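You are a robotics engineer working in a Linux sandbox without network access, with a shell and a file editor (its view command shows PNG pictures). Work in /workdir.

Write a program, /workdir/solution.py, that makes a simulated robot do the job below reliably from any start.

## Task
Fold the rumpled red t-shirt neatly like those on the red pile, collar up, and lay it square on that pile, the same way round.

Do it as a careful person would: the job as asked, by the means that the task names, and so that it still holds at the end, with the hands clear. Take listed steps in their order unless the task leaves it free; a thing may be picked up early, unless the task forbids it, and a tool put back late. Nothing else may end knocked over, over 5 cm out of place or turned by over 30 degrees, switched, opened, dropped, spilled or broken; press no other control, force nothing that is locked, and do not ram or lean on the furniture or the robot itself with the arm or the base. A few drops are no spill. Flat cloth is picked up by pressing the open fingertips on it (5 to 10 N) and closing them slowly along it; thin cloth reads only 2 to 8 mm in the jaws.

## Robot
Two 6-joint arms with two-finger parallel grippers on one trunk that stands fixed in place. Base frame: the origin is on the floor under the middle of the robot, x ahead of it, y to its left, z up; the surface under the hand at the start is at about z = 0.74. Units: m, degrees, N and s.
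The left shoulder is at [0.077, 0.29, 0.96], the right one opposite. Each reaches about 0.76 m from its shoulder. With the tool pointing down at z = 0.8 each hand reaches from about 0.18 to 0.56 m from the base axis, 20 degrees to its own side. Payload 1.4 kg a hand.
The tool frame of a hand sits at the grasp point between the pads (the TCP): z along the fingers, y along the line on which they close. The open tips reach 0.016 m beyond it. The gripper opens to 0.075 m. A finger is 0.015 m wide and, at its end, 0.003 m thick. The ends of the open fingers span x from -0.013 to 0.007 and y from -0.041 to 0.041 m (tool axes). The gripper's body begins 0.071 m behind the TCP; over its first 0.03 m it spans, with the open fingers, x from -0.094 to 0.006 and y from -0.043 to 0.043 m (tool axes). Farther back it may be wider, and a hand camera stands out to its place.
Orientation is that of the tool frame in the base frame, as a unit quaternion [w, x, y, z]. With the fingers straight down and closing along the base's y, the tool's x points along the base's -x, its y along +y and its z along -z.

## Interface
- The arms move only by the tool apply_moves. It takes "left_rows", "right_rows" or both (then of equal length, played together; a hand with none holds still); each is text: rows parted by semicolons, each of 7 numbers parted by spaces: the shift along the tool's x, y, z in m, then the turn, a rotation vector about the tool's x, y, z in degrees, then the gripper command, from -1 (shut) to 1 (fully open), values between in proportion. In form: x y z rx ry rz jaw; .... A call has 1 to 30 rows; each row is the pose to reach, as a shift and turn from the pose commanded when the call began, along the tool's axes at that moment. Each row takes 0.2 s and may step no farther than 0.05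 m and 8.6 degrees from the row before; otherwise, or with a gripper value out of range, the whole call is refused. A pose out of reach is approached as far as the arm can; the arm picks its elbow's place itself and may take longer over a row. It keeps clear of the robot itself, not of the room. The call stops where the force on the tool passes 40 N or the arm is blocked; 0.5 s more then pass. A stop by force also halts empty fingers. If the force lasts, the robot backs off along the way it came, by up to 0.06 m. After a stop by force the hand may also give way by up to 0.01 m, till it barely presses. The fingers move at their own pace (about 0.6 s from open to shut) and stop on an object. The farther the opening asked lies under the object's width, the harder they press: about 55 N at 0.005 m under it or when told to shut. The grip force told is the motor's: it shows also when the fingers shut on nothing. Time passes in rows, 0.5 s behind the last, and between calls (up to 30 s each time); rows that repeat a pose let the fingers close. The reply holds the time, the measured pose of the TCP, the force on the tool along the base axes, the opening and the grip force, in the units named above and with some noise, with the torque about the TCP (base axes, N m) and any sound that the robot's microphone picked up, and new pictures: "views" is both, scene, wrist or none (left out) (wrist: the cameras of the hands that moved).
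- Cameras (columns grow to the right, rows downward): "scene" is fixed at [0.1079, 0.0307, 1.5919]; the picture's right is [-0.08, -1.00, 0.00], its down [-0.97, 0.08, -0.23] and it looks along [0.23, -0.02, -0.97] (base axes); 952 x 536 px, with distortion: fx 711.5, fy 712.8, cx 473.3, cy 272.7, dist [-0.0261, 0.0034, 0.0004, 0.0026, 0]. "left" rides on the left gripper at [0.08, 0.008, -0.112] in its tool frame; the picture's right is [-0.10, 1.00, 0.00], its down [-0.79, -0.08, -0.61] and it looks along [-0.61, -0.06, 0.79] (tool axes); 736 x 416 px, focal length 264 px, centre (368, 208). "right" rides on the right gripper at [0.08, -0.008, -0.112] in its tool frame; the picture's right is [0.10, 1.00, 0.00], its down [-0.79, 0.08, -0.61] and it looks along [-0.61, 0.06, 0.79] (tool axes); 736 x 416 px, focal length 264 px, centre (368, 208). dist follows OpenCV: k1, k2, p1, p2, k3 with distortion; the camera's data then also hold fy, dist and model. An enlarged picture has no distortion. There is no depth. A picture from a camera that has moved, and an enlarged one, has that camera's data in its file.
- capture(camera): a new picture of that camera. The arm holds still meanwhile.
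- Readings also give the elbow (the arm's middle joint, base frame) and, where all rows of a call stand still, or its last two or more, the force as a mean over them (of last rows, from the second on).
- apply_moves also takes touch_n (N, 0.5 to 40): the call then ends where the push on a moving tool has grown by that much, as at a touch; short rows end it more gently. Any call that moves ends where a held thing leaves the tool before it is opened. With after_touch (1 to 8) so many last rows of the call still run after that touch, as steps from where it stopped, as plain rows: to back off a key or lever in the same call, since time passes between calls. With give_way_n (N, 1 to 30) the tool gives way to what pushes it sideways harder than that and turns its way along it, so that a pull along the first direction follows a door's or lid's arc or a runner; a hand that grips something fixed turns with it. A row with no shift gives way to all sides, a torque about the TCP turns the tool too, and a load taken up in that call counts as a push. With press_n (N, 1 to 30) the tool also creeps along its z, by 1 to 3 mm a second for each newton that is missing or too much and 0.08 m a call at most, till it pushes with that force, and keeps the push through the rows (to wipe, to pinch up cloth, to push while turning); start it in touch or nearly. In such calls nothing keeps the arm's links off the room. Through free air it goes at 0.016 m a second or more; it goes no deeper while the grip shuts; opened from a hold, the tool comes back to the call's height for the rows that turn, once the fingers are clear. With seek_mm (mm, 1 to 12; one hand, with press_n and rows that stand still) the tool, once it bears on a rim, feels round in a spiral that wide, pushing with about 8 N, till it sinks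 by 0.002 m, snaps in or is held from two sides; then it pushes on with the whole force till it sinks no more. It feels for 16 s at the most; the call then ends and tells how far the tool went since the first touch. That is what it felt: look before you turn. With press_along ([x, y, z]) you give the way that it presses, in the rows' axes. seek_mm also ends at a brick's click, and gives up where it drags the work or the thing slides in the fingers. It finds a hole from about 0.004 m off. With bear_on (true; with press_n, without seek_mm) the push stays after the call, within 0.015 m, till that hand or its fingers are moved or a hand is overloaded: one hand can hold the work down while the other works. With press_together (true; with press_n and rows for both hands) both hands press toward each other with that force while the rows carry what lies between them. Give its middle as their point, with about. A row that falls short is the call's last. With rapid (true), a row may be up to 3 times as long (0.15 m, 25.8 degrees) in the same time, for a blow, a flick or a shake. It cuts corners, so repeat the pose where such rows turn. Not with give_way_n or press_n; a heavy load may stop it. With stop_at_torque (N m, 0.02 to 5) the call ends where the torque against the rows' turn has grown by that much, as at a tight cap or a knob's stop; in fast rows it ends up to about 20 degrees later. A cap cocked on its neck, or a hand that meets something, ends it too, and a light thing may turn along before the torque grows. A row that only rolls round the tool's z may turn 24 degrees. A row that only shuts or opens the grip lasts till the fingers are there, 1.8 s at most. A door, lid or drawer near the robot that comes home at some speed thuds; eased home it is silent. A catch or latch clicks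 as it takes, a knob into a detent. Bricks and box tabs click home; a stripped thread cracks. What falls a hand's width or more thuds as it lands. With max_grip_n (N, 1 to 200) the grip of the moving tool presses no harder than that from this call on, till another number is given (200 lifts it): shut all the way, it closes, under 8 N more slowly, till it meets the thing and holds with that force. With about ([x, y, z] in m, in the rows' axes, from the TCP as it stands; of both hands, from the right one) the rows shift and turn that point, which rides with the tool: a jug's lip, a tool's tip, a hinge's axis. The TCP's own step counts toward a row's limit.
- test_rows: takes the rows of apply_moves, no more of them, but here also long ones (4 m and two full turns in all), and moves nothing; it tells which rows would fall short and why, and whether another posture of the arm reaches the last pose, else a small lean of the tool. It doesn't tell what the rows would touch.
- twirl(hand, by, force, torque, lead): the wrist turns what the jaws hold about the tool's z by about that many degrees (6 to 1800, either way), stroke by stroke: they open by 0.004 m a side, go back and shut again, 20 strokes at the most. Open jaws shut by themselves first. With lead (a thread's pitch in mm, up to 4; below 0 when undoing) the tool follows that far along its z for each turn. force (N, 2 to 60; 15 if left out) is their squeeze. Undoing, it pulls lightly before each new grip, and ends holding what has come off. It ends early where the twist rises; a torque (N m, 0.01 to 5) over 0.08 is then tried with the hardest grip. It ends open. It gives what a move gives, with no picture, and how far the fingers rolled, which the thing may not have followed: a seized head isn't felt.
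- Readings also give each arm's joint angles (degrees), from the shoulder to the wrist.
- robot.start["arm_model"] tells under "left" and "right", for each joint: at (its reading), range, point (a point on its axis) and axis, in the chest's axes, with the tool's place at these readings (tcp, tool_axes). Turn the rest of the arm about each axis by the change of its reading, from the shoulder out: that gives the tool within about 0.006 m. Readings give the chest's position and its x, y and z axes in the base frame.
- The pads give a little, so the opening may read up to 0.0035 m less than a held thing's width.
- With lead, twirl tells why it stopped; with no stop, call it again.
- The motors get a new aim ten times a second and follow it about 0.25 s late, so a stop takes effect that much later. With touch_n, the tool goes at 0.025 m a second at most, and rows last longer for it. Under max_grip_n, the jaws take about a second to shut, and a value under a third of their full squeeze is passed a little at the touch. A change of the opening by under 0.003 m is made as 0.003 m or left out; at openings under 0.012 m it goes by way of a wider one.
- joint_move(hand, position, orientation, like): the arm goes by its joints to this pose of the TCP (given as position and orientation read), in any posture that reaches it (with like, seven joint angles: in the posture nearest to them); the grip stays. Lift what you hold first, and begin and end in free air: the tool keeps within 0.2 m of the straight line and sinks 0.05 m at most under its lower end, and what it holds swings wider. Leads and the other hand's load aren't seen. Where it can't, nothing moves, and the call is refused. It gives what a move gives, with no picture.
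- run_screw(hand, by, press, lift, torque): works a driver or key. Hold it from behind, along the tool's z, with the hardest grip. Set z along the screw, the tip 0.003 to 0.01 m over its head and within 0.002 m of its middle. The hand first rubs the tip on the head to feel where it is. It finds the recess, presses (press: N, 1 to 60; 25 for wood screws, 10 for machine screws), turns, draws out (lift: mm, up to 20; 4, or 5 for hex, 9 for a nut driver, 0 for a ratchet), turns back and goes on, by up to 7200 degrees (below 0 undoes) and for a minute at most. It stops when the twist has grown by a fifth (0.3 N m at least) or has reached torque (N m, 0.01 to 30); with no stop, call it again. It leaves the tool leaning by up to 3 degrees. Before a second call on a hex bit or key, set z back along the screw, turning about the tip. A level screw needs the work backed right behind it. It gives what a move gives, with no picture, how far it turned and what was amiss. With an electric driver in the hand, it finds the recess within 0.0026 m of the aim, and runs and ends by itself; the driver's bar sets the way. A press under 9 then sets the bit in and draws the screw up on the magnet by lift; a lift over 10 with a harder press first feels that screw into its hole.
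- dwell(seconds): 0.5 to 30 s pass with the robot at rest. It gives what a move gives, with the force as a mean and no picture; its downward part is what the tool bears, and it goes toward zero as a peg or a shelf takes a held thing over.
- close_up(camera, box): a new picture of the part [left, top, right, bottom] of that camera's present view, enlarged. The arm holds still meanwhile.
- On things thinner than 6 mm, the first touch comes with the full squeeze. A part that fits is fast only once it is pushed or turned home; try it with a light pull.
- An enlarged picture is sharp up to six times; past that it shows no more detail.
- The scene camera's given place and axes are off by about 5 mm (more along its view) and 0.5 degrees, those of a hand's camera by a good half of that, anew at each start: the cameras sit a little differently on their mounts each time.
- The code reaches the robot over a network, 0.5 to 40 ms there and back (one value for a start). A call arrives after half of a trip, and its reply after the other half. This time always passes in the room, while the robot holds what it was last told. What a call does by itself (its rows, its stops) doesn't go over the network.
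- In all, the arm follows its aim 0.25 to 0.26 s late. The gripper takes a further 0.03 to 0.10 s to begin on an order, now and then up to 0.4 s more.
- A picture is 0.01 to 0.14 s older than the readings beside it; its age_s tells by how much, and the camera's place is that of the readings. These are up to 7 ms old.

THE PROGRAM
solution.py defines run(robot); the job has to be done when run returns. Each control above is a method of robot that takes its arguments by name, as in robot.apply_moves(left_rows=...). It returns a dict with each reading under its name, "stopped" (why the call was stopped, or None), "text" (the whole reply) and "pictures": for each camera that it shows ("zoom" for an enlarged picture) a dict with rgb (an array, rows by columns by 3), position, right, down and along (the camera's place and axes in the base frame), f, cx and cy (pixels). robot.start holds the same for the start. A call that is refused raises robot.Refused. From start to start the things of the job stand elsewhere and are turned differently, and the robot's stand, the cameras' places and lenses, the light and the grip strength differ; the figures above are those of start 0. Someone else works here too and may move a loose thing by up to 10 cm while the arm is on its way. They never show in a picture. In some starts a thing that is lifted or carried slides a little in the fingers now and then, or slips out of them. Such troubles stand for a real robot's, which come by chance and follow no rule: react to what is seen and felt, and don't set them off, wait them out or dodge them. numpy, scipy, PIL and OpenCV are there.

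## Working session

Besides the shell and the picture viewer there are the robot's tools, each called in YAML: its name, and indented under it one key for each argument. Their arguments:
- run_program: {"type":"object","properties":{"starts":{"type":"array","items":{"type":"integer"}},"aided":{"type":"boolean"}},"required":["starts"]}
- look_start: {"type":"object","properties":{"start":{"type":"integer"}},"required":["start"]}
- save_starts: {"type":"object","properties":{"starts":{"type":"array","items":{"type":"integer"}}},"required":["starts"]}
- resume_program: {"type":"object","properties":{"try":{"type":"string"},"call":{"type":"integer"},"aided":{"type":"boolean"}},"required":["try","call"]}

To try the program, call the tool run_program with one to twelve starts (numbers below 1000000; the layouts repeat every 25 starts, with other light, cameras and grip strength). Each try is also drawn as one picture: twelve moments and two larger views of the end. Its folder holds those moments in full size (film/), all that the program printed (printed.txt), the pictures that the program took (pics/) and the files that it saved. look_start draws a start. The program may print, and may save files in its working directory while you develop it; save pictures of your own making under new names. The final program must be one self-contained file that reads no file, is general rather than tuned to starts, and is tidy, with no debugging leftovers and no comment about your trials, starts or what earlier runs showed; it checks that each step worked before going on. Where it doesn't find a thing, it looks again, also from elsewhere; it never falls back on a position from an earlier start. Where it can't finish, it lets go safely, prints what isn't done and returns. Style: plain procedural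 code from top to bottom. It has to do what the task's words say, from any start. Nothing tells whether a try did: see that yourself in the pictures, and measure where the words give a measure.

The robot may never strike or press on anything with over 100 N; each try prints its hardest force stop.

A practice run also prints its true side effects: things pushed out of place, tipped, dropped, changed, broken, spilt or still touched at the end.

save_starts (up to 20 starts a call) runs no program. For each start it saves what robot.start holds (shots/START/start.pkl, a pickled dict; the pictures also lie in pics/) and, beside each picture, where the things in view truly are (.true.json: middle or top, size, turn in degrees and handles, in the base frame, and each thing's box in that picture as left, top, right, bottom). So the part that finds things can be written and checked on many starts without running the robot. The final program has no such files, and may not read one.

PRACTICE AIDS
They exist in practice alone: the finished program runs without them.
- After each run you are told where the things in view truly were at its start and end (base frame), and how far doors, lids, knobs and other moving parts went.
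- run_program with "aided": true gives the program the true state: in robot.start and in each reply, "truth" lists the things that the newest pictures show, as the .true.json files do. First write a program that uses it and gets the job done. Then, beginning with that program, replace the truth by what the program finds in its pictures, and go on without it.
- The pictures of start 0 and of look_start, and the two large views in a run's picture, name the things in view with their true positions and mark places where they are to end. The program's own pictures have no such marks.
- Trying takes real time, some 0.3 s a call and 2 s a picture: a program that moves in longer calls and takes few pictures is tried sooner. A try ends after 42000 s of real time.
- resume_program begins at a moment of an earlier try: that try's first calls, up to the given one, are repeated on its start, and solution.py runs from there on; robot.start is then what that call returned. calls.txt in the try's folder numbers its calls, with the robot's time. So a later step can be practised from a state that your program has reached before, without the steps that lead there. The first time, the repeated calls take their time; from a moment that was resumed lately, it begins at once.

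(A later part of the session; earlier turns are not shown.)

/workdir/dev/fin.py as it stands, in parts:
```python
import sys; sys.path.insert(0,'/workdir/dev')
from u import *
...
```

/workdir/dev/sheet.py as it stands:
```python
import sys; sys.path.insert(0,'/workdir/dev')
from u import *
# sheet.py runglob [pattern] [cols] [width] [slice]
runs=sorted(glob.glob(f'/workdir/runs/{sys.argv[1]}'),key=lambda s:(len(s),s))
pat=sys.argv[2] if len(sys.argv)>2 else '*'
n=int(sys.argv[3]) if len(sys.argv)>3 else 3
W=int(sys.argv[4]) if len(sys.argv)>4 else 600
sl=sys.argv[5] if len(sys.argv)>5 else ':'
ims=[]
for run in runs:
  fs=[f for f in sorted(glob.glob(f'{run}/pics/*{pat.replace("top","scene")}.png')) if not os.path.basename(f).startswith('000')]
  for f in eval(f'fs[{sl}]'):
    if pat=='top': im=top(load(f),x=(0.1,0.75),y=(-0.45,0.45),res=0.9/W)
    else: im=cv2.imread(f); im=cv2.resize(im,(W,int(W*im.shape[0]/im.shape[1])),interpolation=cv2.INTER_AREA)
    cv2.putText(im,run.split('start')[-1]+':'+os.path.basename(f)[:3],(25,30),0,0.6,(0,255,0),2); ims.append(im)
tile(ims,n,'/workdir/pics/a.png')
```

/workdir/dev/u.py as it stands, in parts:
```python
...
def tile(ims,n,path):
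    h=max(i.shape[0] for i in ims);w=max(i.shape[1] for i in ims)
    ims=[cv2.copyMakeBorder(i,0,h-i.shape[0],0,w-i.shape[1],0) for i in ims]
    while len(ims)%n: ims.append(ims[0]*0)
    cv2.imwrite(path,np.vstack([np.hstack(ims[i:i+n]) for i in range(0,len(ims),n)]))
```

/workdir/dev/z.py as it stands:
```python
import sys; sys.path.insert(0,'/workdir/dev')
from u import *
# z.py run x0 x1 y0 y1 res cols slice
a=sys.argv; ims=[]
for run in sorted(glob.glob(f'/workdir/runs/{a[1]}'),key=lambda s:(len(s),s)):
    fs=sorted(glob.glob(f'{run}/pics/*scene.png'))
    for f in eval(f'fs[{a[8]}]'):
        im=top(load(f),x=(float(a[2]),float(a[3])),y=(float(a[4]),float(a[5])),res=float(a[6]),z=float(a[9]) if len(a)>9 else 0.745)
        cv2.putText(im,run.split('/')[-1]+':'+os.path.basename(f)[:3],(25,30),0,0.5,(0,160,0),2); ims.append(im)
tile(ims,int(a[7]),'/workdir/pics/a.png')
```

View /workdir/pics/a.png

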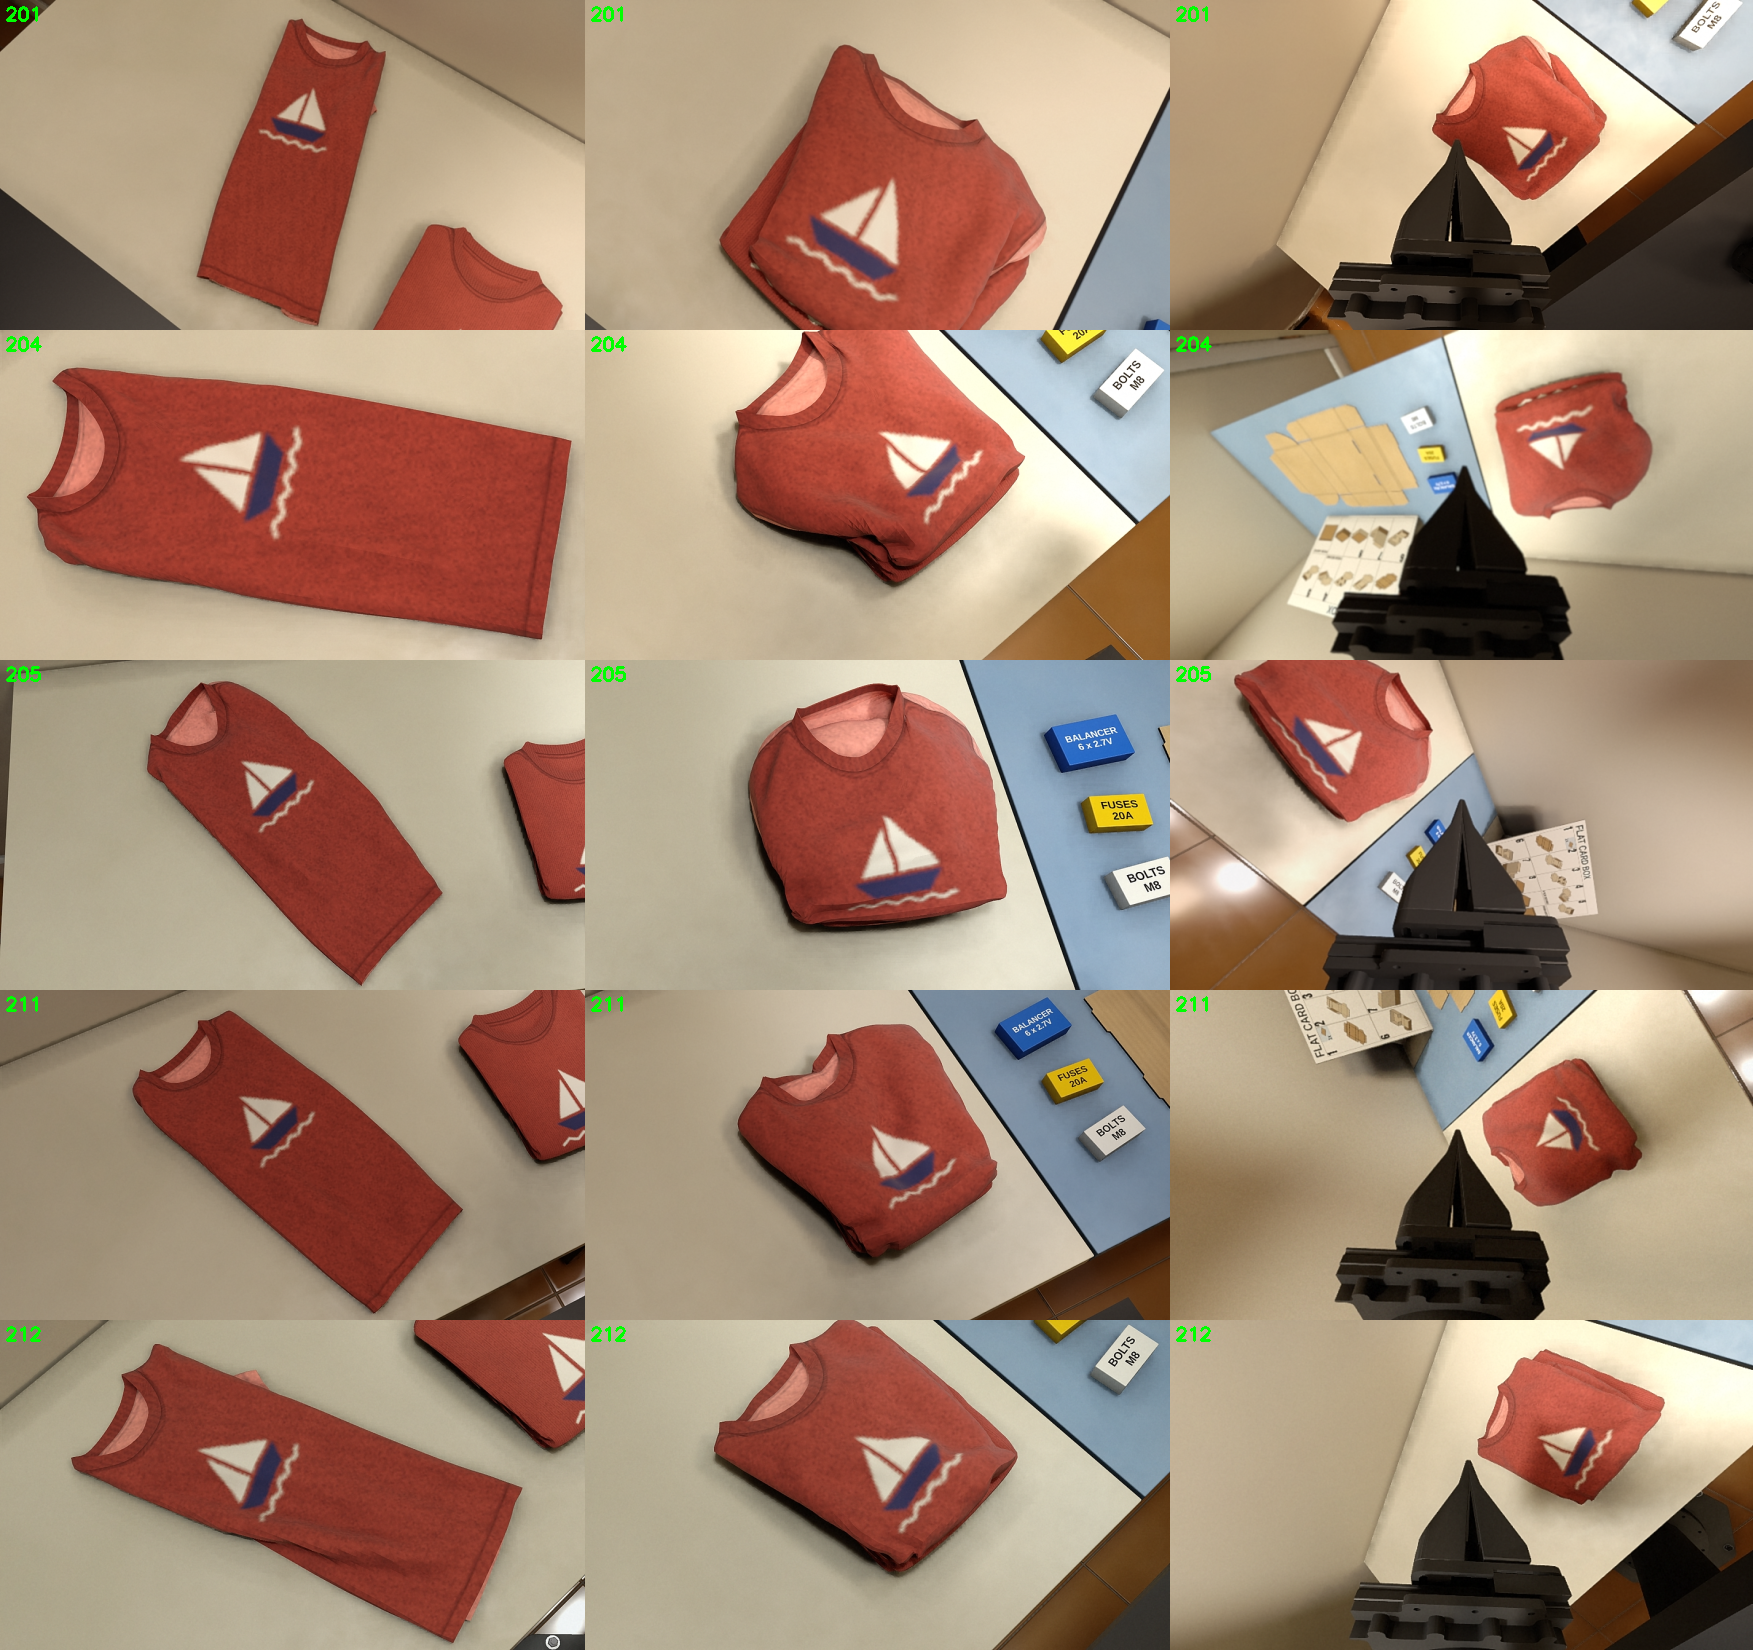

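View /workdir/runs/040_start201/film.png

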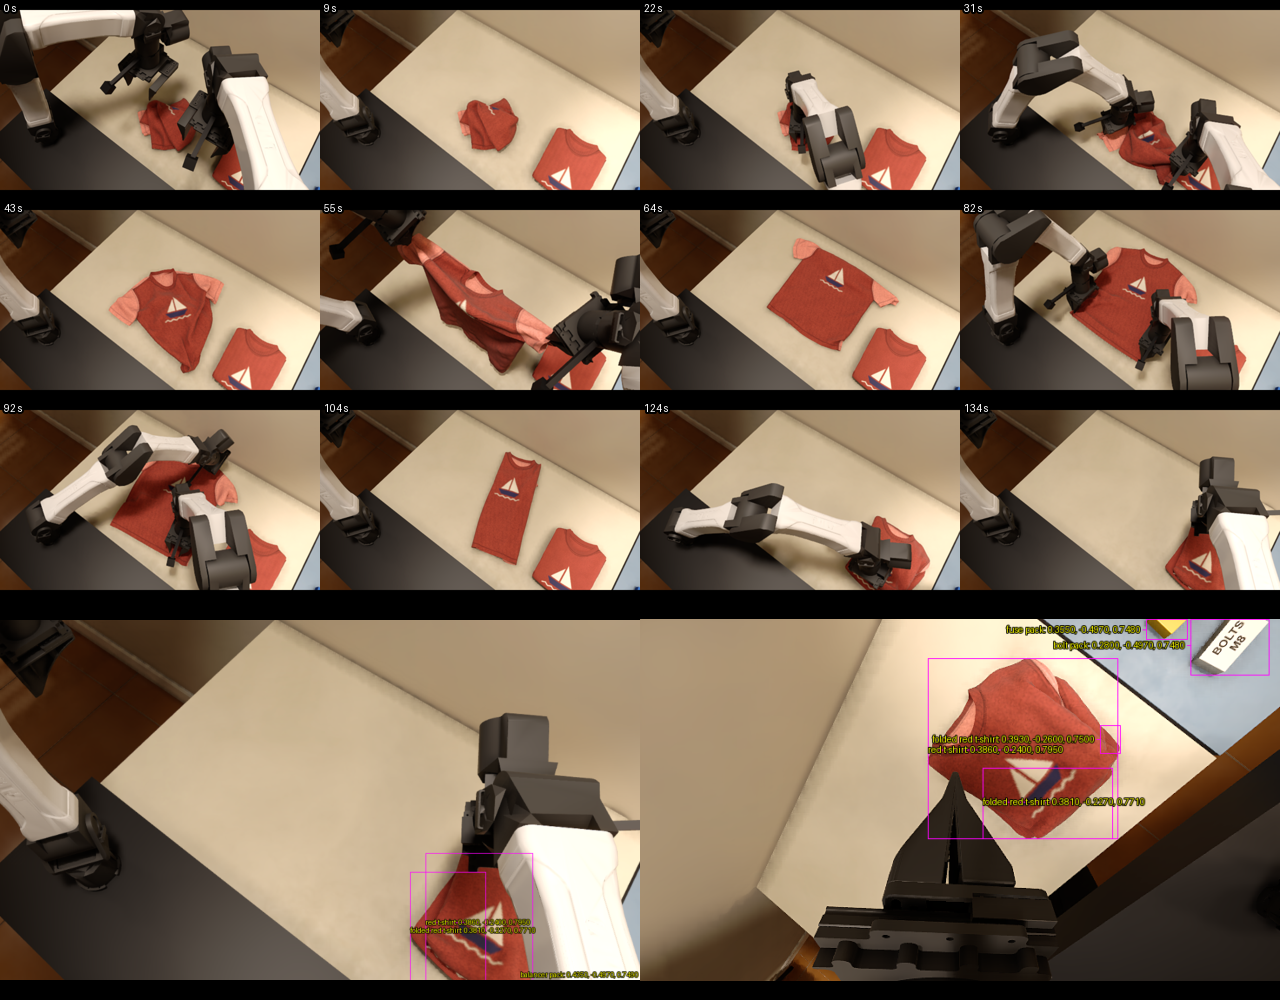

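```bash
cd /workdir; grep -A12 'ONTO' runs/040_start201/log.txt | sed 's/array//g; s/  */ /g' | cut -c1-250 | tail -9;  sed 's/array//g; s/  */ /g' runs/040_start201/log.txt | cut -c1-250 | sed -n 1,32p; ls runs/038_start100/pics | grep png; ls runs | tr '\n' ' '
```

```text
[1715|114.1] register right offset [0.006 0.017 0.001] [-1.3 1.6 3.8] fit 0.9
[1749|116.6] |l [0.423 0.098 0.742] [-72. 3. -9.] e=[1. 1. 3.] F=[1.0, 0.2, 5.1] w=0.0484 |r [ 0.465 -0.026 0.747] [-72. -8. 25.] e=[1. 2. 8.] F=[1.5, 1.6, 9.5] w=0.0498 
[1793|118.0] |l [0.423 0.099 0.742] [-72. 3. -10.] e=[ 1. -0. 2.] F=[0.7, -1.3, 4.9] w=0.005 |r [ 0.463 -0.022 0.746] [-72. -8. 25.] e=[-1. 4. 6.] F=[-5.9, -1.3, 5.5] w=0.0036 
[1794|118.0] legs [-72 3 -10] [-72 10 -20] [-81 20 -30] [-90 30 -50] [-90 20 -50] [-90 10 -40] [-90 0 -30] [-90 0 -20]
[1794|118.0] legs [-72 -8 24] [-72 0 30] [-81 10 40] [-90 20 40] [-90 10 30] [-90 0 40] [-90 0 40] [-90 0 40]
[1901|121.7] |l [ 0.497 -0.179 1.013] [-90. 30. -50.] e=[-3. -1. -2.] F=[-8.5, 8.6, -4.2] w=0.0048 |r [ 0.5 -0.31 1.015] [-90. 20. 40.] e=[-1. -1. 0.] F=[-6.8, 4.3, -2.2] w=0.0034 
[1954|124.5] |l [ 0.294 -0.179 0.803] [-90. 1. -21.] e=[2. 0. 3.] F=[-1.3, 1.6, 1.0] w=0.0048 |r [ 0.294 -0.311 0.801] [-90. 0. 40.] e=[ 1. -0. 1.] F=[-1.0, 2.4, 3.2] w=0.0034 
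[1988|128.8] |l [0.201 0.561 0.957] [-8. 0. -0.] e=[ 1. 1. -3.] F=[0.7, 0.5, -1.3] w=0.0336 |r [ 0.141 -0.579 0.96 ] [-90. -0. 0.] e=[1. 1. 0.] F=[-0.5, 0.2, -1.1] w=0.0336 
[2001|133.5] |r [ 0.418 -0.204 1.02 ] [114. 30. -10.] e=[-0. -0. 1.] F=[-0.8, -2.0, -0.7] w=0.0 
[8|2.8] |l [0.199 0.563 0.961] [ 0. -0. 0.] e=[-1. 3. 1.] F=[-3.3, -2.3, -1.2] w=0.035 |r [ 0.142 -0.58 0.959] [-4. -0. 0.] e=[ 2. -0. -1.] F=[-1.4, 3.4, -0.3] w=0.035 
[20|6.3] |r [ 0.433 -0.57 1.047] [-112. 50. 10.] e=[ 0. 0. -3.] F=[2.2, -2.6, 2.7] w=0.0 
[21|6.3] search [ 0.4 -0.558] None
[28|8.5] |r [ 0.14 -0.578 0.959] [-112. 0. 0.] e=[-0. 2. -1.] F=[0.5, -3.0, 0.3] w=0.035 
[38|11.3] |r [ 0.3 -0.244 1.024] [-38. 20. 40.] e=[-0. -1. 1.] F=[4.4, -1.7, 1.6] w=0.0 
[39|11.3] search [ 0.4 -0.258] [ 0.378 -0.264 -0.128]
[49|13.8] |r [ 0.342 -0.265 0.828] [ 0. 0. -0.] e=[-1. -1. 1.] F=[-5.5, -1.6, 0.1] w=0.0 
[50|13.8] pile felt [ 0.378 -0.264] [ 0.385 -0.249] 0.0010559999999999999 False
[50|13.8] pile [ 0.385 -0.249 0.372] table [0.437 0.034 0.372] [-0.053 -0.282]
[58|16.0] |r [ 0.142 -0.582 0.956] [-4. -0. 0.] e=[ 2. -2. -4.] F=[0.0, -2.2, -1.2] w=0.035 
[60|16.0] OPEN HEAP 141.95959793005582 [0.259 0.026]
[60|16.0] stance {'right': ([29., -4., -2.])} [(5, 5), (0, 0)]
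[71|19.8] |r [0.259 0.028 0.803] [29. -0. 0.] e=[1. 2. 3.] F=[0.1, 1.9, 0.4] w=0.0291 
[73|19.8] register right offset [0.004 0.027 0.002] [-0.8 0.8 0.9] fit 0.87
[120|21.6] |r [0.263 0.051 0.745] [29. -4. -3.] e=[ 0. -2. 6.] F=[0.1, -0.1, 7.5] w=0.0291 
[164|22.7] |r [0.261 0.048 0.744] [29. -5. -3.] e=[-0. -3. 4.] F=[2.0, -0.5, 5.9] w=0.0017 
[225|24.9] |r [ 0.267 -0.151 0.843] [-11. -0. -0.] e=[-2. -2. 0.] F=[2.7, 2.9, -0.8] w=0.0017 
[228|24.9] stance {'left': ([-26., -4., 2.])} [(10, 10), (0, 0)]
[298|27.8] |l [0.268 0.098 0.8 ] [-26. 0. -0.] e=[ 0. 1. -0.] F=[-0.1, 0.1, 3.2] w=0.0291 
[299|27.8] register left offset [0.001 0.008 0.001] [ 1.2 -0.4 0.7] fit 0.99
[327|29.6] |l [0.265 0.09 0.742] [-26. -4. 2.] e=[0. 1. 3.] F=[-1.2, 2.0, 8.2] w=0.0288 
[345|30.8] |l [0.263 0.091 0.742] [-26. -5. 2.] e=[-1. 0. 2.] F=[-0.2, 1.0, 4.1] w=0.0028 
[345|30.8] plan [ 0.266 -0.037 1.311] -> [ 0.27 0.08 -7.5 ] side 1 cost 0.1
[405|34.7] |l [0.612 0.21 1.159] [-35. 59. -11.] e=[-3. -2. -1.] F=[-9.2, 2.2, -7.6] w=0.0028 |r [ 0.571 -0.121 1.12 ] [-19. 50. 10.] e=[0. 0. 0.] F=[-5.3, -1.5, -6.0] w=0.0017 
[418|35.4] |l [0.614 0.218 1.161] [-35. 59. -11.] e=[-2. -4. -1.] F=[3.8, -1.9, 3.3] w=0.0028 |r [ 0.57 -0.129 1.117] [-19. 49. 10.] e=[ 0. 2. -2.] F=[6.6, 3.3, 4.3] w=0.0017 
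[440|36.2] |l [0.615 0.226 1.161] [-35. 59. -12.] e=[-2. -5. -2.] F=[-10.1, -1.7, -9.4] w=0.0028 |r [ 0.568 -0.137 1.117] [-19. 49. 11.] e=[-0. 3. -1.] F=[5.5, 4.5, 4.1] w=0.0017 
[548|39.8] |l [0.297 0.269 0.76 ] [-35. 0. -1.] e=[ 2. -2. 0.] F=[0.2, -0.2, 1.9] w=0.0025 |r [ 0.249 -0.089 0.782] [-20. 0. 1.] e=[3. 6. 2.] F=[1.2, 2.2, 0.1] w=0.0017 
[588|43.2] |l [0.201 0.559 0.959] [-8. 0. 0.] e=[ 1. -1. -1.] F=[1.2, 1.4, 0.4] w=0.0336 |r [ 0.14 -0.581 0.96 ] [-20. -0. -0.] e=[-0. -1. -0.] F=[-2.1, 3.1, -2.7] w=0.0339 
[591|43.2] strip? [ 0.387 0.04 53.78 ] [ 0.392 0.036 52.428] widths [0.052 0.076 0.121 0.168 0.208 0.238 0.258 0.351 0.406 0.442 0.418 0.322] ends [-0.206 0.195] neck [ 0.153 -0.008] [2562, 2078, 172, 116]
[591|43.2] flat? [0.152 0.013] [0.053 0.124 0.208 0.256] [0.271 0.283] False
[591|43.2] CUFFS {'left': ([0.278, 0.221]), 'right': ([ 0.577, -0.016])} 0.03464082383276408
[591|43.2] plan [ 0.427 0.103 51.547] -> [0.615 0.06 0. ] side -1 cost 0.6
053_scene.png
055_left.png
056_right.png
059_left.png
060_right.png
062_left.png
063_right.png
064_scene.png
068_scene.png
069_zoom.png
002_start1 004_start0 005_start0 006_start0 006_start100 006_start125 006_start25 006_start50 006_start75 007_start0 008_start0 008_start100 008_start125 008_start150 008_start175 008_start25 008_start50 008_start75 009_start0 009_start25 009_start50 009_start75 010_start0 010_start25 010_start50 010_start75 011_start0 011_start25 011_start50 011_start75 012_start50 013_start50 014_start50 015_start0 015_start25 015_start50 015_start75 016_start25 017_start50 018_start50 019_start50 020_start50 021_start50 022_start100 022_start125 022_start150 022_start175 023_start100 024_start100 025_start100 026_start100 027_start100 028_start100 029_start100 030_start100 031_start100 032_start100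 033_start100 034_start100 035_start100 036_start100 037_start100 038_start100 039_start100 040_start201 040_start204 040_start205 040_start211 040_start212 040_start215 
```

```bash
cd /workdir; cat > /tmp/v.py <<'EOF'
import sys; sys.path.insert(0,'/workdir/dev')
from u import *
ims=[]
for run in sorted(glob.glob('/workdir/runs/0[23]*')):
    if int(run.split('/')[-1][:3])<23: continue
    f=sorted(glob.glob(run+'/film/*.png'))
    for g in (f[-5],f[-1]):
        im=cv2.imread(g); im=cv2.resize(im,(330,186),interpolation=cv2.INTER_AREA); cv2.putText(im,run.split('/')[-1][:3],(5,20),0,0.6,(0,255,0),2); ims.append(im)
tile(ims,6,'/workdir/pics/a.png')
EOF
python3 /tmp/v.py
```

```text
(no output)
```

View /workdir/pics/a.png

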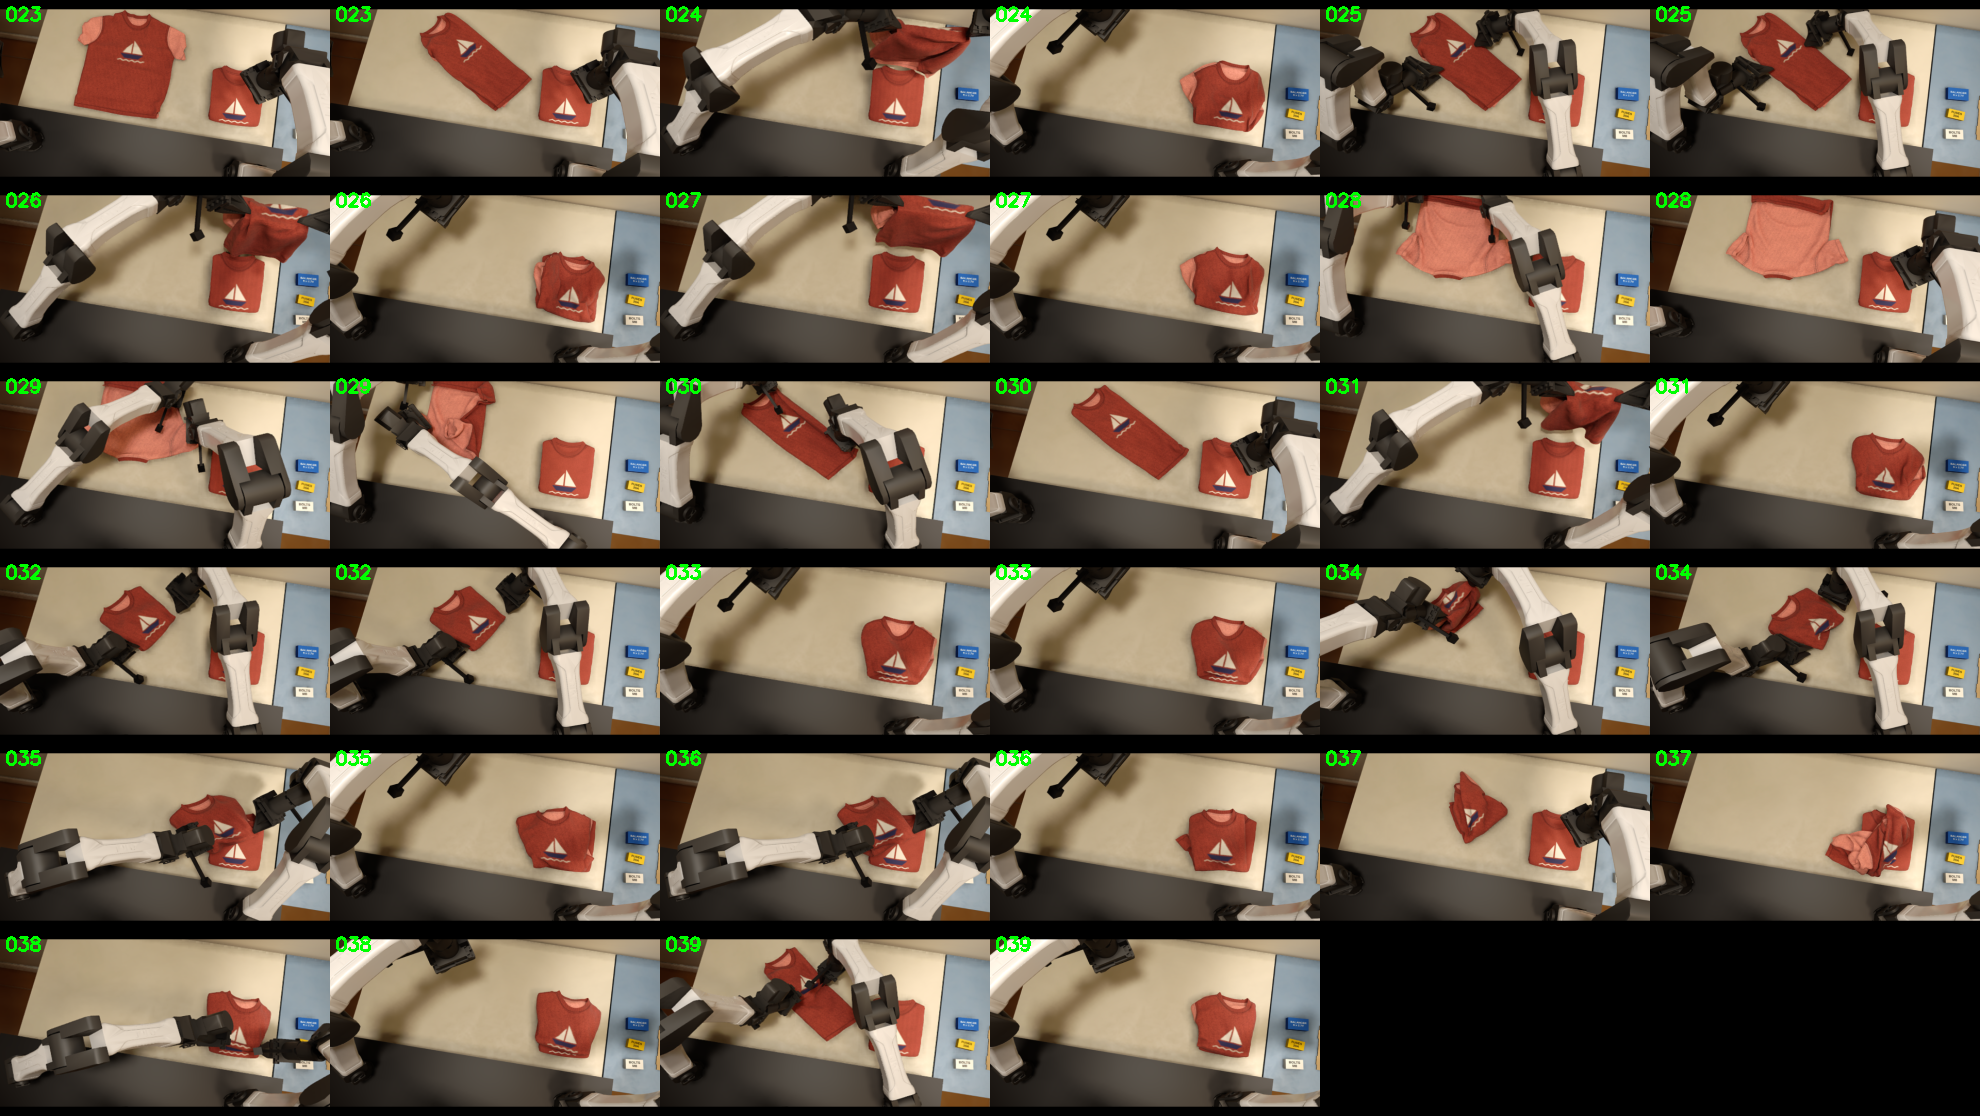

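```bash
cd /workdir; for n in 032 033 034 029; do echo "=== $n"; sed -n '/^def run/,$p' runs/${n}_start100/solution.py | cut -c1-220; done; ls runs/03[234]_start100/pics | grep png | tr '\n' ' '
```

```text
=== 032
def run(robot):
    init(robot); A=59; a=way(A);  W=[dict(left=WAIT['left'](),right=WAIT['right'](30))]
    mid=np.array([0.424,0.065]); b=0.068
    plough(mid,A,b,0.045,0.005); L=40
    move(S(mid+0.015*a,A,b,0.05,L,0),S(mid+0.06*a,A,b,0.12,L,0),S(mid+0.12*a,A,b,0.15,L,0)); snap('left')
    move(S(mid+0.06*a,A,b,0.135,L,0),S(mid-0.06*a,A,b,0.05,L,0,step=0.03),S(mid-0.1*a,A,b,0.025,L,0))
    e=mid-0.1*a
    move(S(e,A,b,0.03,L,0.025,rows=2),S(e,A,0.11,0.045,L,0.025,rows=3),S(e,A,0.14,0.12,20,0.025),*W); c,n,m=snap()
    g=n-0.055*a; b=0.062
    plough(g,A,b,0.06,0.009,6); snap('left'); snap('right')
    y=-0.297; d=b; L=30
    move(S(g-0.02*a,A,d,0.07,L,0),S(g-0.12*a,A,d,0.24,L,0)); snap('left')
    move(S([0.3,-0.12],25,d,0.27,L,0),S([0.23,y],0,d,0.27,L,0),S([0.225,y],0,d,0.25,L,0,rows=2))
    move(S([0.225,y],0,d,0.215,L,0),S([0.35,y],0,d,0.1,L,0,step=0.03),S([0.395,y],0,d,0.066,L,0))
    move(S([0.395,y],0,d,0.072,L,0.025,rows=2),S([0.395,y],0,0.11,0.085,L,0.025,rows=4),S([0.39,y],0,0.15,0.15,40,0.025),dict(left=aloft('left',[0.4,0.1],0.25,-30,0.03),right=aloft('right',[0.3,-0.6],0.25,0,0.03))); snap
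    robot.close_up(camera='scene',box=[500,140,880,410])
=== 033
def run(robot):
    init(robot); A=59; a=way(A)
    mid=np.array([0.424,0.065]); b=0.068
    plough(mid,A,b,0.045,0.005); L=40; y=-0.297; d=b+0.004
    move(S(mid,A,d,0.05,L,0),S(mid-0.03*a,A,d,0.2,L,0),S([0.44,-0.12],25,d,0.27,L,0),S([0.48,y],0,d,0.275,L,0),S([0.485,y],0,d,0.265,L,0,rows=2),
    S([0.47,y],0,d,0.245,L,0),S([0.285,y],0,d,0.085,L,0,step=0.035),S([0.24,y],0,d,0.066,L,0))
    move(S([0.24,y],0,d,0.072,L,0.025,rows=2),S([0.24,y],0,0.11,0.085,L,0.025,rows=2),S([0.25,y],0,0.15,0.15,40,0.025),dict(left=aloft('left',[0.4,0.1],0.25,-30,0.03),right=aloft('right',[0.3,-0.55],0.25,0,0.03))); snap(
=== 034
def run(robot):
    init(robot); A=59; a=way(A);  W=[dict(left=WAIT['left'](),right=WAIT['right'](30))]
    mid=np.array([0.424,0.065]); b=0.064
    plough(mid,A,b,0.048,0.005); L=30; r=mid+0.14*a
    up_=[S(mid+0.015*a,A,b,0.05,L,0),S(mid+0.06*a,A,b,0.125,L,0),S(r,A,b,0.16,L,0)]
    A=67; a=way(A); e=r-0.3*a
    move(*up_,S(r-0.15*a,A,b,0.15,L,0,step=0.03)); snap()
    move(S(r-0.26*a,A,b,0.055,20,0,step=0.03),S(e,A,b,0.025,15,0))
    move(S(e,A,b,0.03,15,0.025,rows=2),S(e,A,0.085,0.05,10,0.025,rows=2),S(e,A,0.1,0.12,10,0.025),*W); c,n,m=snap()
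    g=n-0.058*a; b=0.07
    plough(g,A,b,0.055,0.009,6); snap('left'); snap('right')
    y=-0.297; d=b; L=30
    move(S(g-0.02*a,A,d,0.07,L,0),S(g-0.12*a,A,d,0.22,L,0)); snap('left')
    move(S([0.32,-0.15],25,d,0.26,L,0),S([0.23,y],0,d,0.26,L,0),S([0.225,y],0,d,0.25,L,0,rows=2))
    move(S([0.225,y],0,d,0.215,L,0),S([0.35,y],0,d,0.1,L,0,step=0.03),S([0.395,y],0,d,0.066,L,0))
    move(S([0.395,y],0,d,0.072,L,0.025,rows=2),S([0.395,y],0,0.11,0.085,L,0.025,rows=4),S([0.39,y],0,0.15,0.15,40,0.025),dict(left=aloft('left',[0.4,0.1],0.25,-30,0.03),right=aloft('right',[0.3,-0.55],0.25,0,0.03))); sna
    robot.close_up(camera='scene',box=[500,140,880,410])
=== 029
def run(robot):
    init(robot); W=[dict(left=aloft('left',[0.25,0.45],0.15,0,0.03),right=aloft('right',[0.3,-0.33],0.17,30,0.035))]
    pinch(two([0.222,0.247],[0.232,-0.038],0,0,0.045))
    c,a,d,off=grip(); y=0.1
    D=lambda x,z,**k: duo([x,y],90,d,z,off,**k)
    move(up(),D(0.33,0.26),D(0.3,0.45),D(0.215,0.46)); d=tauten(0.30); snap()
    move(D(0.215,0.40),D(0.25,0.35),D(0.39,0.21),D(0.55,0.05),D(0.61,0.012))
    release(HANDS,W,0.03); c,n,m=snap()
    S=silhouette(); hm=(c[0]+c[1])/2; a=unit(hm-n); b=np.array([-a[1],a[0]]); A=heading(a); T=0.083
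    for side,corner in ((-1,c[1]),(1,c[0])):
        s=(S-n)@a; t=(S-n)@b*side; k=np.argmax(t-0.5*s-(s>0.15)); print(s[k],t[k])
        sl=S[k]-side*b*0.012+a*0.015; he=corner-a*0.025-side*b*0.002
        src=dict(left=he,right=sl)
        dst={h:p-2*((p-n)@b-side*T)*b+side*b*0.005 for h,p in src.items()}
        pinch(two(src['left'],src['right'],A,A,0.045)); yaw={h:state[h][3] for h in HANDS}
        carry(src,dst,yaw,{h:0.45*np.linalg.norm(dst[h]-src[h]) for h in HANDS})
        release(HANDS,W,0.03); snap()
053_scene.png 059_left.png 063_scene.png 053_scene.png 062_scene.png 053_scene.png 059_scene.png 063_scene.png 
```

```bash
cd /workdir; python3 dev/sheet.py '03[238]_*' '*' 4 490
```

```text
(no output)
```

View /workdir/pics/a.png

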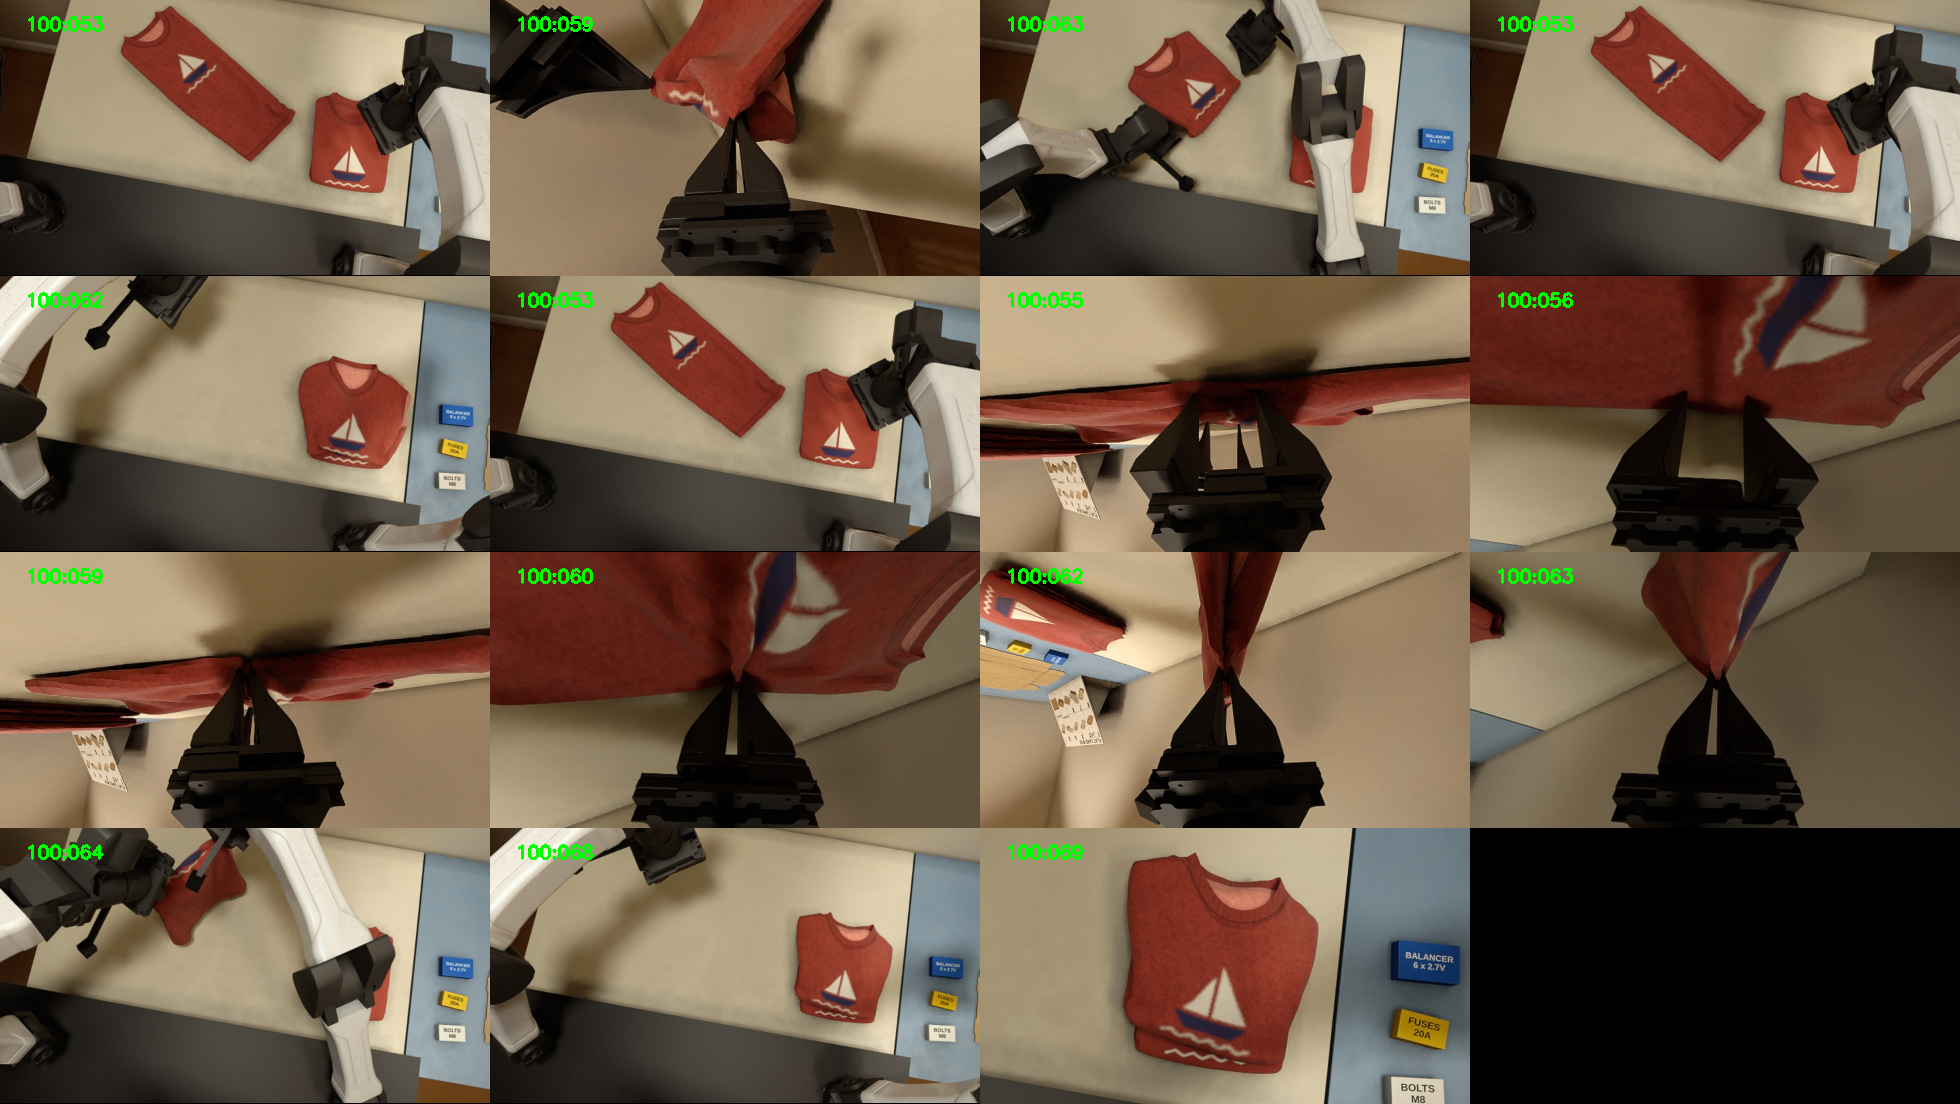

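```bash
cd /workdir; for s in 201 212 204 211 205; do echo $s; grep -A16 'SIDES' runs/040_start$s/log.txt | sed '/strip?/,$d' | grep -v -E 'stance|register|0.559|0.56' | sed 's/array//g; s/  */ /g; s/F=\[[^]]*\]//g' | cut -c1-250; done
```

```text
201
[1373|85.4] SIDES [0.469 0.092 9.478] {'left': ([0.637, 0.039]), 'right': ([ 0.262, -0.032])} 1.6646312783393304
[1373|85.4] plan [ 0.449 0.004 -79.236] -> [ 0.465 -0.04 -75. ] side -1 cost 0.4
[1387|89.4] |l [0.638 0.048 0.8 ] [ -6. 40. -10.] e=[-2. -2. 0.]  w=0.0311 |r [ 0.266 -0.023 0.801] [9. 0. 0.] e=[ 0. -2. 1.]  w=0.0311 
[1429|91.8] |l [0.644 0.047 0.748] [-5. 42. -5.] e=[ 6. -3. 9.]  w=0.0302 |r [ 0.266 -0.013 0.741] [ 9. -5. -1.] e=[-0. -0. 2.]  w=0.0308 
[1462|93.0] |l [0.644 0.046 0.749] [-5. 42. -5.] e=[ 8. -3. 9.]  w=0.0036 |r [ 0.263 -0.012 0.742] [ 9. -5. -1.] e=[-1. 1. 2.]  w=0.0036 
[1524|95.3] |l [0.655 0.02 1.082] [ -0. 59. -30.] e=[-3. -0. -3.]  w=0.0034 |r [ 0.288 -0.081 1.084] [15. 21. 20.] e=[ 3. -0. -1.]  w=0.0036 
[1545|96.1] |l [0.662 0.018 1.082] [ -1. 58. -31.] e=[-7. -4. -3.]  w=0.0034 |r [ 0.282 -0.08 1.086] [15. 21. 20.] e=[7. 3. 1.]  w=0.0036 
[1640|100.0] |l [0.658 0.027 0.758] [ 0. 49. -0.] e=[-2. 1. -0.]  w=0.0034 |r [ 0.286 -0.074 0.758] [15. 1. 0.] e=[5. 2. 0.]  w=0.0036 
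212
[1323|70.6] SIDES [ 0.464 0.118 -0.909] {'left': ([0.624, 0.047]), 'right': ([0.264, 0.033])} 0.2882952982170229
[1323|70.6] plan [ 0.444 0.04 -87.701] -> [ 0.51 0.02 -67.5 ] side -1 cost 0.4
[1336|74.5] |l [0.627 0.048 0.804] [-16. 30. -20.] e=[ 1. -1. 4.]  w=0.0306 |r [0.265 0.033 0.803] [-1. 0. 0.] e=[-1. -2. 3.]  w=0.0307 
[1375|77.0] |l [0.628 0.046 0.747] [-16. 35. -10.] e=[ 7. -3. 8.]  w=0.0304 |r [0.267 0.038 0.744] [-1. -5. 0.] e=[-1. 0. 5.]  w=0.0307 
[1406|78.1] |l [0.627 0.045 0.747] [-16. 35. -11.] e=[ 8. -4. 7.]  w=0.0034 |r [0.265 0.038 0.745] [-1. -6. 1.] e=[-1. 0. 5.]  w=0.0037 
[1473|80.9] |l [0.679 0.085 1.083] [ 4. 59. -30.] e=[-3. -2. -2.]  w=0.0033 |r [ 0.346 -0.052 1.082] [19. 20. 20.] e=[-1. -1. -3.]  w=0.0037 
[1488|81.6] |l [0.688 0.089 1.087] [ 5. 60. -30.] e=[-3. -2. 2.]  w=0.0033 |r [ 0.338 -0.055 1.083] [20. 20. 20.] e=[ 0. 1. -2.]  w=0.0037 
[1504|82.3] |l [0.696 0.091 1.082] [ 5. 64. -32.] e=[-4. -3. -3.]  w=0.0033 |r [ 0.33 -0.058 1.085] [20. 20. 20.] e=[ 2. 2. -0.]  w=0.0037 
[1614|86.7] |l [0.693 0.098 0.756] [ 5. 49. -0.] e=[-2. -0. -2.]  w=0.0033 |r [ 0.331 -0.051 0.759] [20. 0. 0.] e=[1. 3. 1.]  w=0.0037 
204
[1398|72.5] SIDES [ 0.498 -0.074 12.005] {'left': ([0.638, 0.044]), 'right': ([ 0.259, -0.035])} 0.2267826056859051
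[1398|72.5] plan [ 0.449 0.005 -78.32 ] -> [ 0.435 0. -52.5 ] side 1 cost 0.3
[1411|76.4] |l [0.633 0.037 0.801] [-3. 40. -0.] e=[ 1. -2. 1.]  w=0.0315 |r [ 0.253 -0.036 0.799] [12. -0. 0.] e=[-1. 3. -1.]  w=0.0309 
[1457|79.0] |l [0.639 0.035 0.751] [-2. 42. -3.] e=[10. -4. 12.]  w=0.0283 |r [ 0.247 -0.02 0.743] [ 12. -11. -2.] e=[-3. 2. 4.]  w=0.0298 
[1507|80.6] |l [0.64 0.034 0.752] [-2. 43. -3.] e=[12. -5. 12.]  w=0.0032 |r [ 0.245 -0.02 0.743] [ 12. -11. -2.] e=[-3. 2. 3.]  w=0.0036 
[1573|83.4] |l [0.58 0.124 1.081] [25. 49. -1.] e=[-1. -1. -4.]  w=0.0032 |r [ 0.272 -0.113 1.086] [40. 20. 20.] e=[3. 2. 1.]  w=0.0036 
[1670|87.7] |l [0.582 0.117 0.758] [25. 20. -1.] e=[-1. -2. 0.]  w=0.0032 |r [ 0.275 -0.115 0.759] [40. -0. 0.] e=[1. 3. 1.]  w=0.0036 
[1700|91.2] |l [0.199 0.558 0.958] [25. 0. 0.] e=[-1. -2. -2.]  w=0.034 |r [ 0.139 -0.581 0.959] [-4. -0. -0.] e=[-1. -1. -1.]  w=0.0336 
211
[1393|71.1] SIDES [ 0.472 -0.019 7.374] {'left': ([0.612, 0.101]), 'right': ([0.254, 0.041])} 0.02721583585031824
[1393|71.1] plan [ 0.433 0.071 -80.497] -> [ 0.45 0.06 -67.5 ] side 1 cost 0.1
[1409|74.9] |l [0.616 0.105 0.8 ] [ 7. 30. -0.] e=[-2. 1. 0.]  w=0.0308 |r [0.257 0.044 0.803] [ 7. -0. 0.] e=[-2. 0. 3.]  w=0.0308 
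[1448|77.3] |l [0.613 0.103 0.742] [ 7. 30. 4.] e=[ 4. -0. 3.]  w=0.0297 |r [0.255 0.047 0.743] [ 7. -6. -0.] e=[-2. 1. 4.]  w=0.0297 
[1469|78.0] |l [0.613 0.103 0.741] [ 7. 30. 4.] e=[ 4. -0. 5.]  w=0.0297 
[1501|79.2] |l [0.615 0.102 0.741] [ 7. 31. 4.] e=[ 8. -1. 4.]  w=0.0031 |r [0.252 0.047 0.744] [ 7. -6. -0.] e=[-3. 2. 4.]  w=0.0033 
[1569|81.9] |l [0.619 0.139 1.083] [ 20. 50. -20.] e=[-1. 1. -2.]  w=0.0029 |r [ 0.281 -0.003 1.084] [20. 20. 20.] e=[ 0. -1. -1.]  w=0.0033 
[1585|82.7] |l [0.626 0.143 1.083] [ 20. 49. -20.] e=[-3. 0. -2.]  w=0.0029 |r [ 0.273 -0.006 1.084] [21. 20. 20.] e=[ 2. -0. -1.]  w=0.0033 
[1600|83.4] |l [0.633 0.144 1.082] [ 20. 49. -21.] e=[-6. -3. -3.]  w=0.0029 |r [ 0.267 -0.008 1.085] [20. 21. 20.] e=[ 5. 2. -0.]  w=0.0033 
[1694|87.8] |l [0.633 0.138 0.759] [20. 30. -1.] e=[-2. -1. 1.]  w=0.0029 |r [ 0.271 -0.01 0.758] [21. 1. 0.] e=[ 1. 2. -0.]  w=0.0033 
205
[1782|93.3] SIDES [ 0.477 -0.038 7.392] {'left': ([0.63 , 0.042]), 'right': ([0.27 , 0.024])} 0.19496998160257428
[1782|93.3] plan [ 0.45 0.033 -87.165] -> [ 0.435 0.02 -52.5 ] side 1 cost 0.3
[1798|97.4] |l [0.617 0.039 0.803] [ -7. 30. -20.] e=[-0. 0. 3.]  w=0.0313 |r [0.255 0.021 0.801] [-8. -0. 0.] e=[-1. 0. 1.]  w=0.0309 
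[1839|100.3] |l [0.632 0.039 0.752] [-7. 37. -6.] e=[10. -4. 13.]  w=0.0293 |r [0.263 0.024 0.744] [ -8. -11. 2.] e=[-1. 0. 5.]  w=0.0289 
[1872|101.6] |l [0.633 0.037 0.753] [-7. 38. -6.] e=[13. -6. 13.]  w=0.0031 |r [0.26 0.023 0.744] [ -8. -11. 1.] e=[-2. -1. 4.]  w=0.0023 
[1919|104.6] |l [0.57 0.137 1.082] [ 27. 40. -20.] e=[-0. 1. -3.]  w=0.0029 |r [ 0.28 -0.089 1.084] [27. 20. 20.] e=[ 2. -1. -1.]  w=0.0023 
[1927|105.4] |l [0.577 0.144 1.083] [ 27. 39. -20.] e=[-2. 1. -2.]  w=0.0029 |r [ 0.273 -0.094 1.084] [27. 20. 20.] e=[ 2. -0. -1.]  w=0.0023 
[1934|106.1] |l [0.583 0.146 1.084] [ 27. 39. -21.] e=[-4. -3. -1.]  w=0.0029 |r [ 0.268 -0.098 1.085] [27. 21. 21.] e=[ 5. 2. -0.]  w=0.0023 
[1989|110.4] |l [0.585 0.139 0.756] [27. 19. -1.] e=[-1. -3. -2.]  w=0.0029 |r [ 0.272 -0.098 0.757] [27. 1. 1.] e=[ 2. 3. -1.]  w=0.0023 
```

```bash
cd /workdir; python3 dev/z.py '040_start2[01][1245]' 0.18 0.72 -0.3 0.36 0.0014 4 '5:7'
```

```text
(no output)
```

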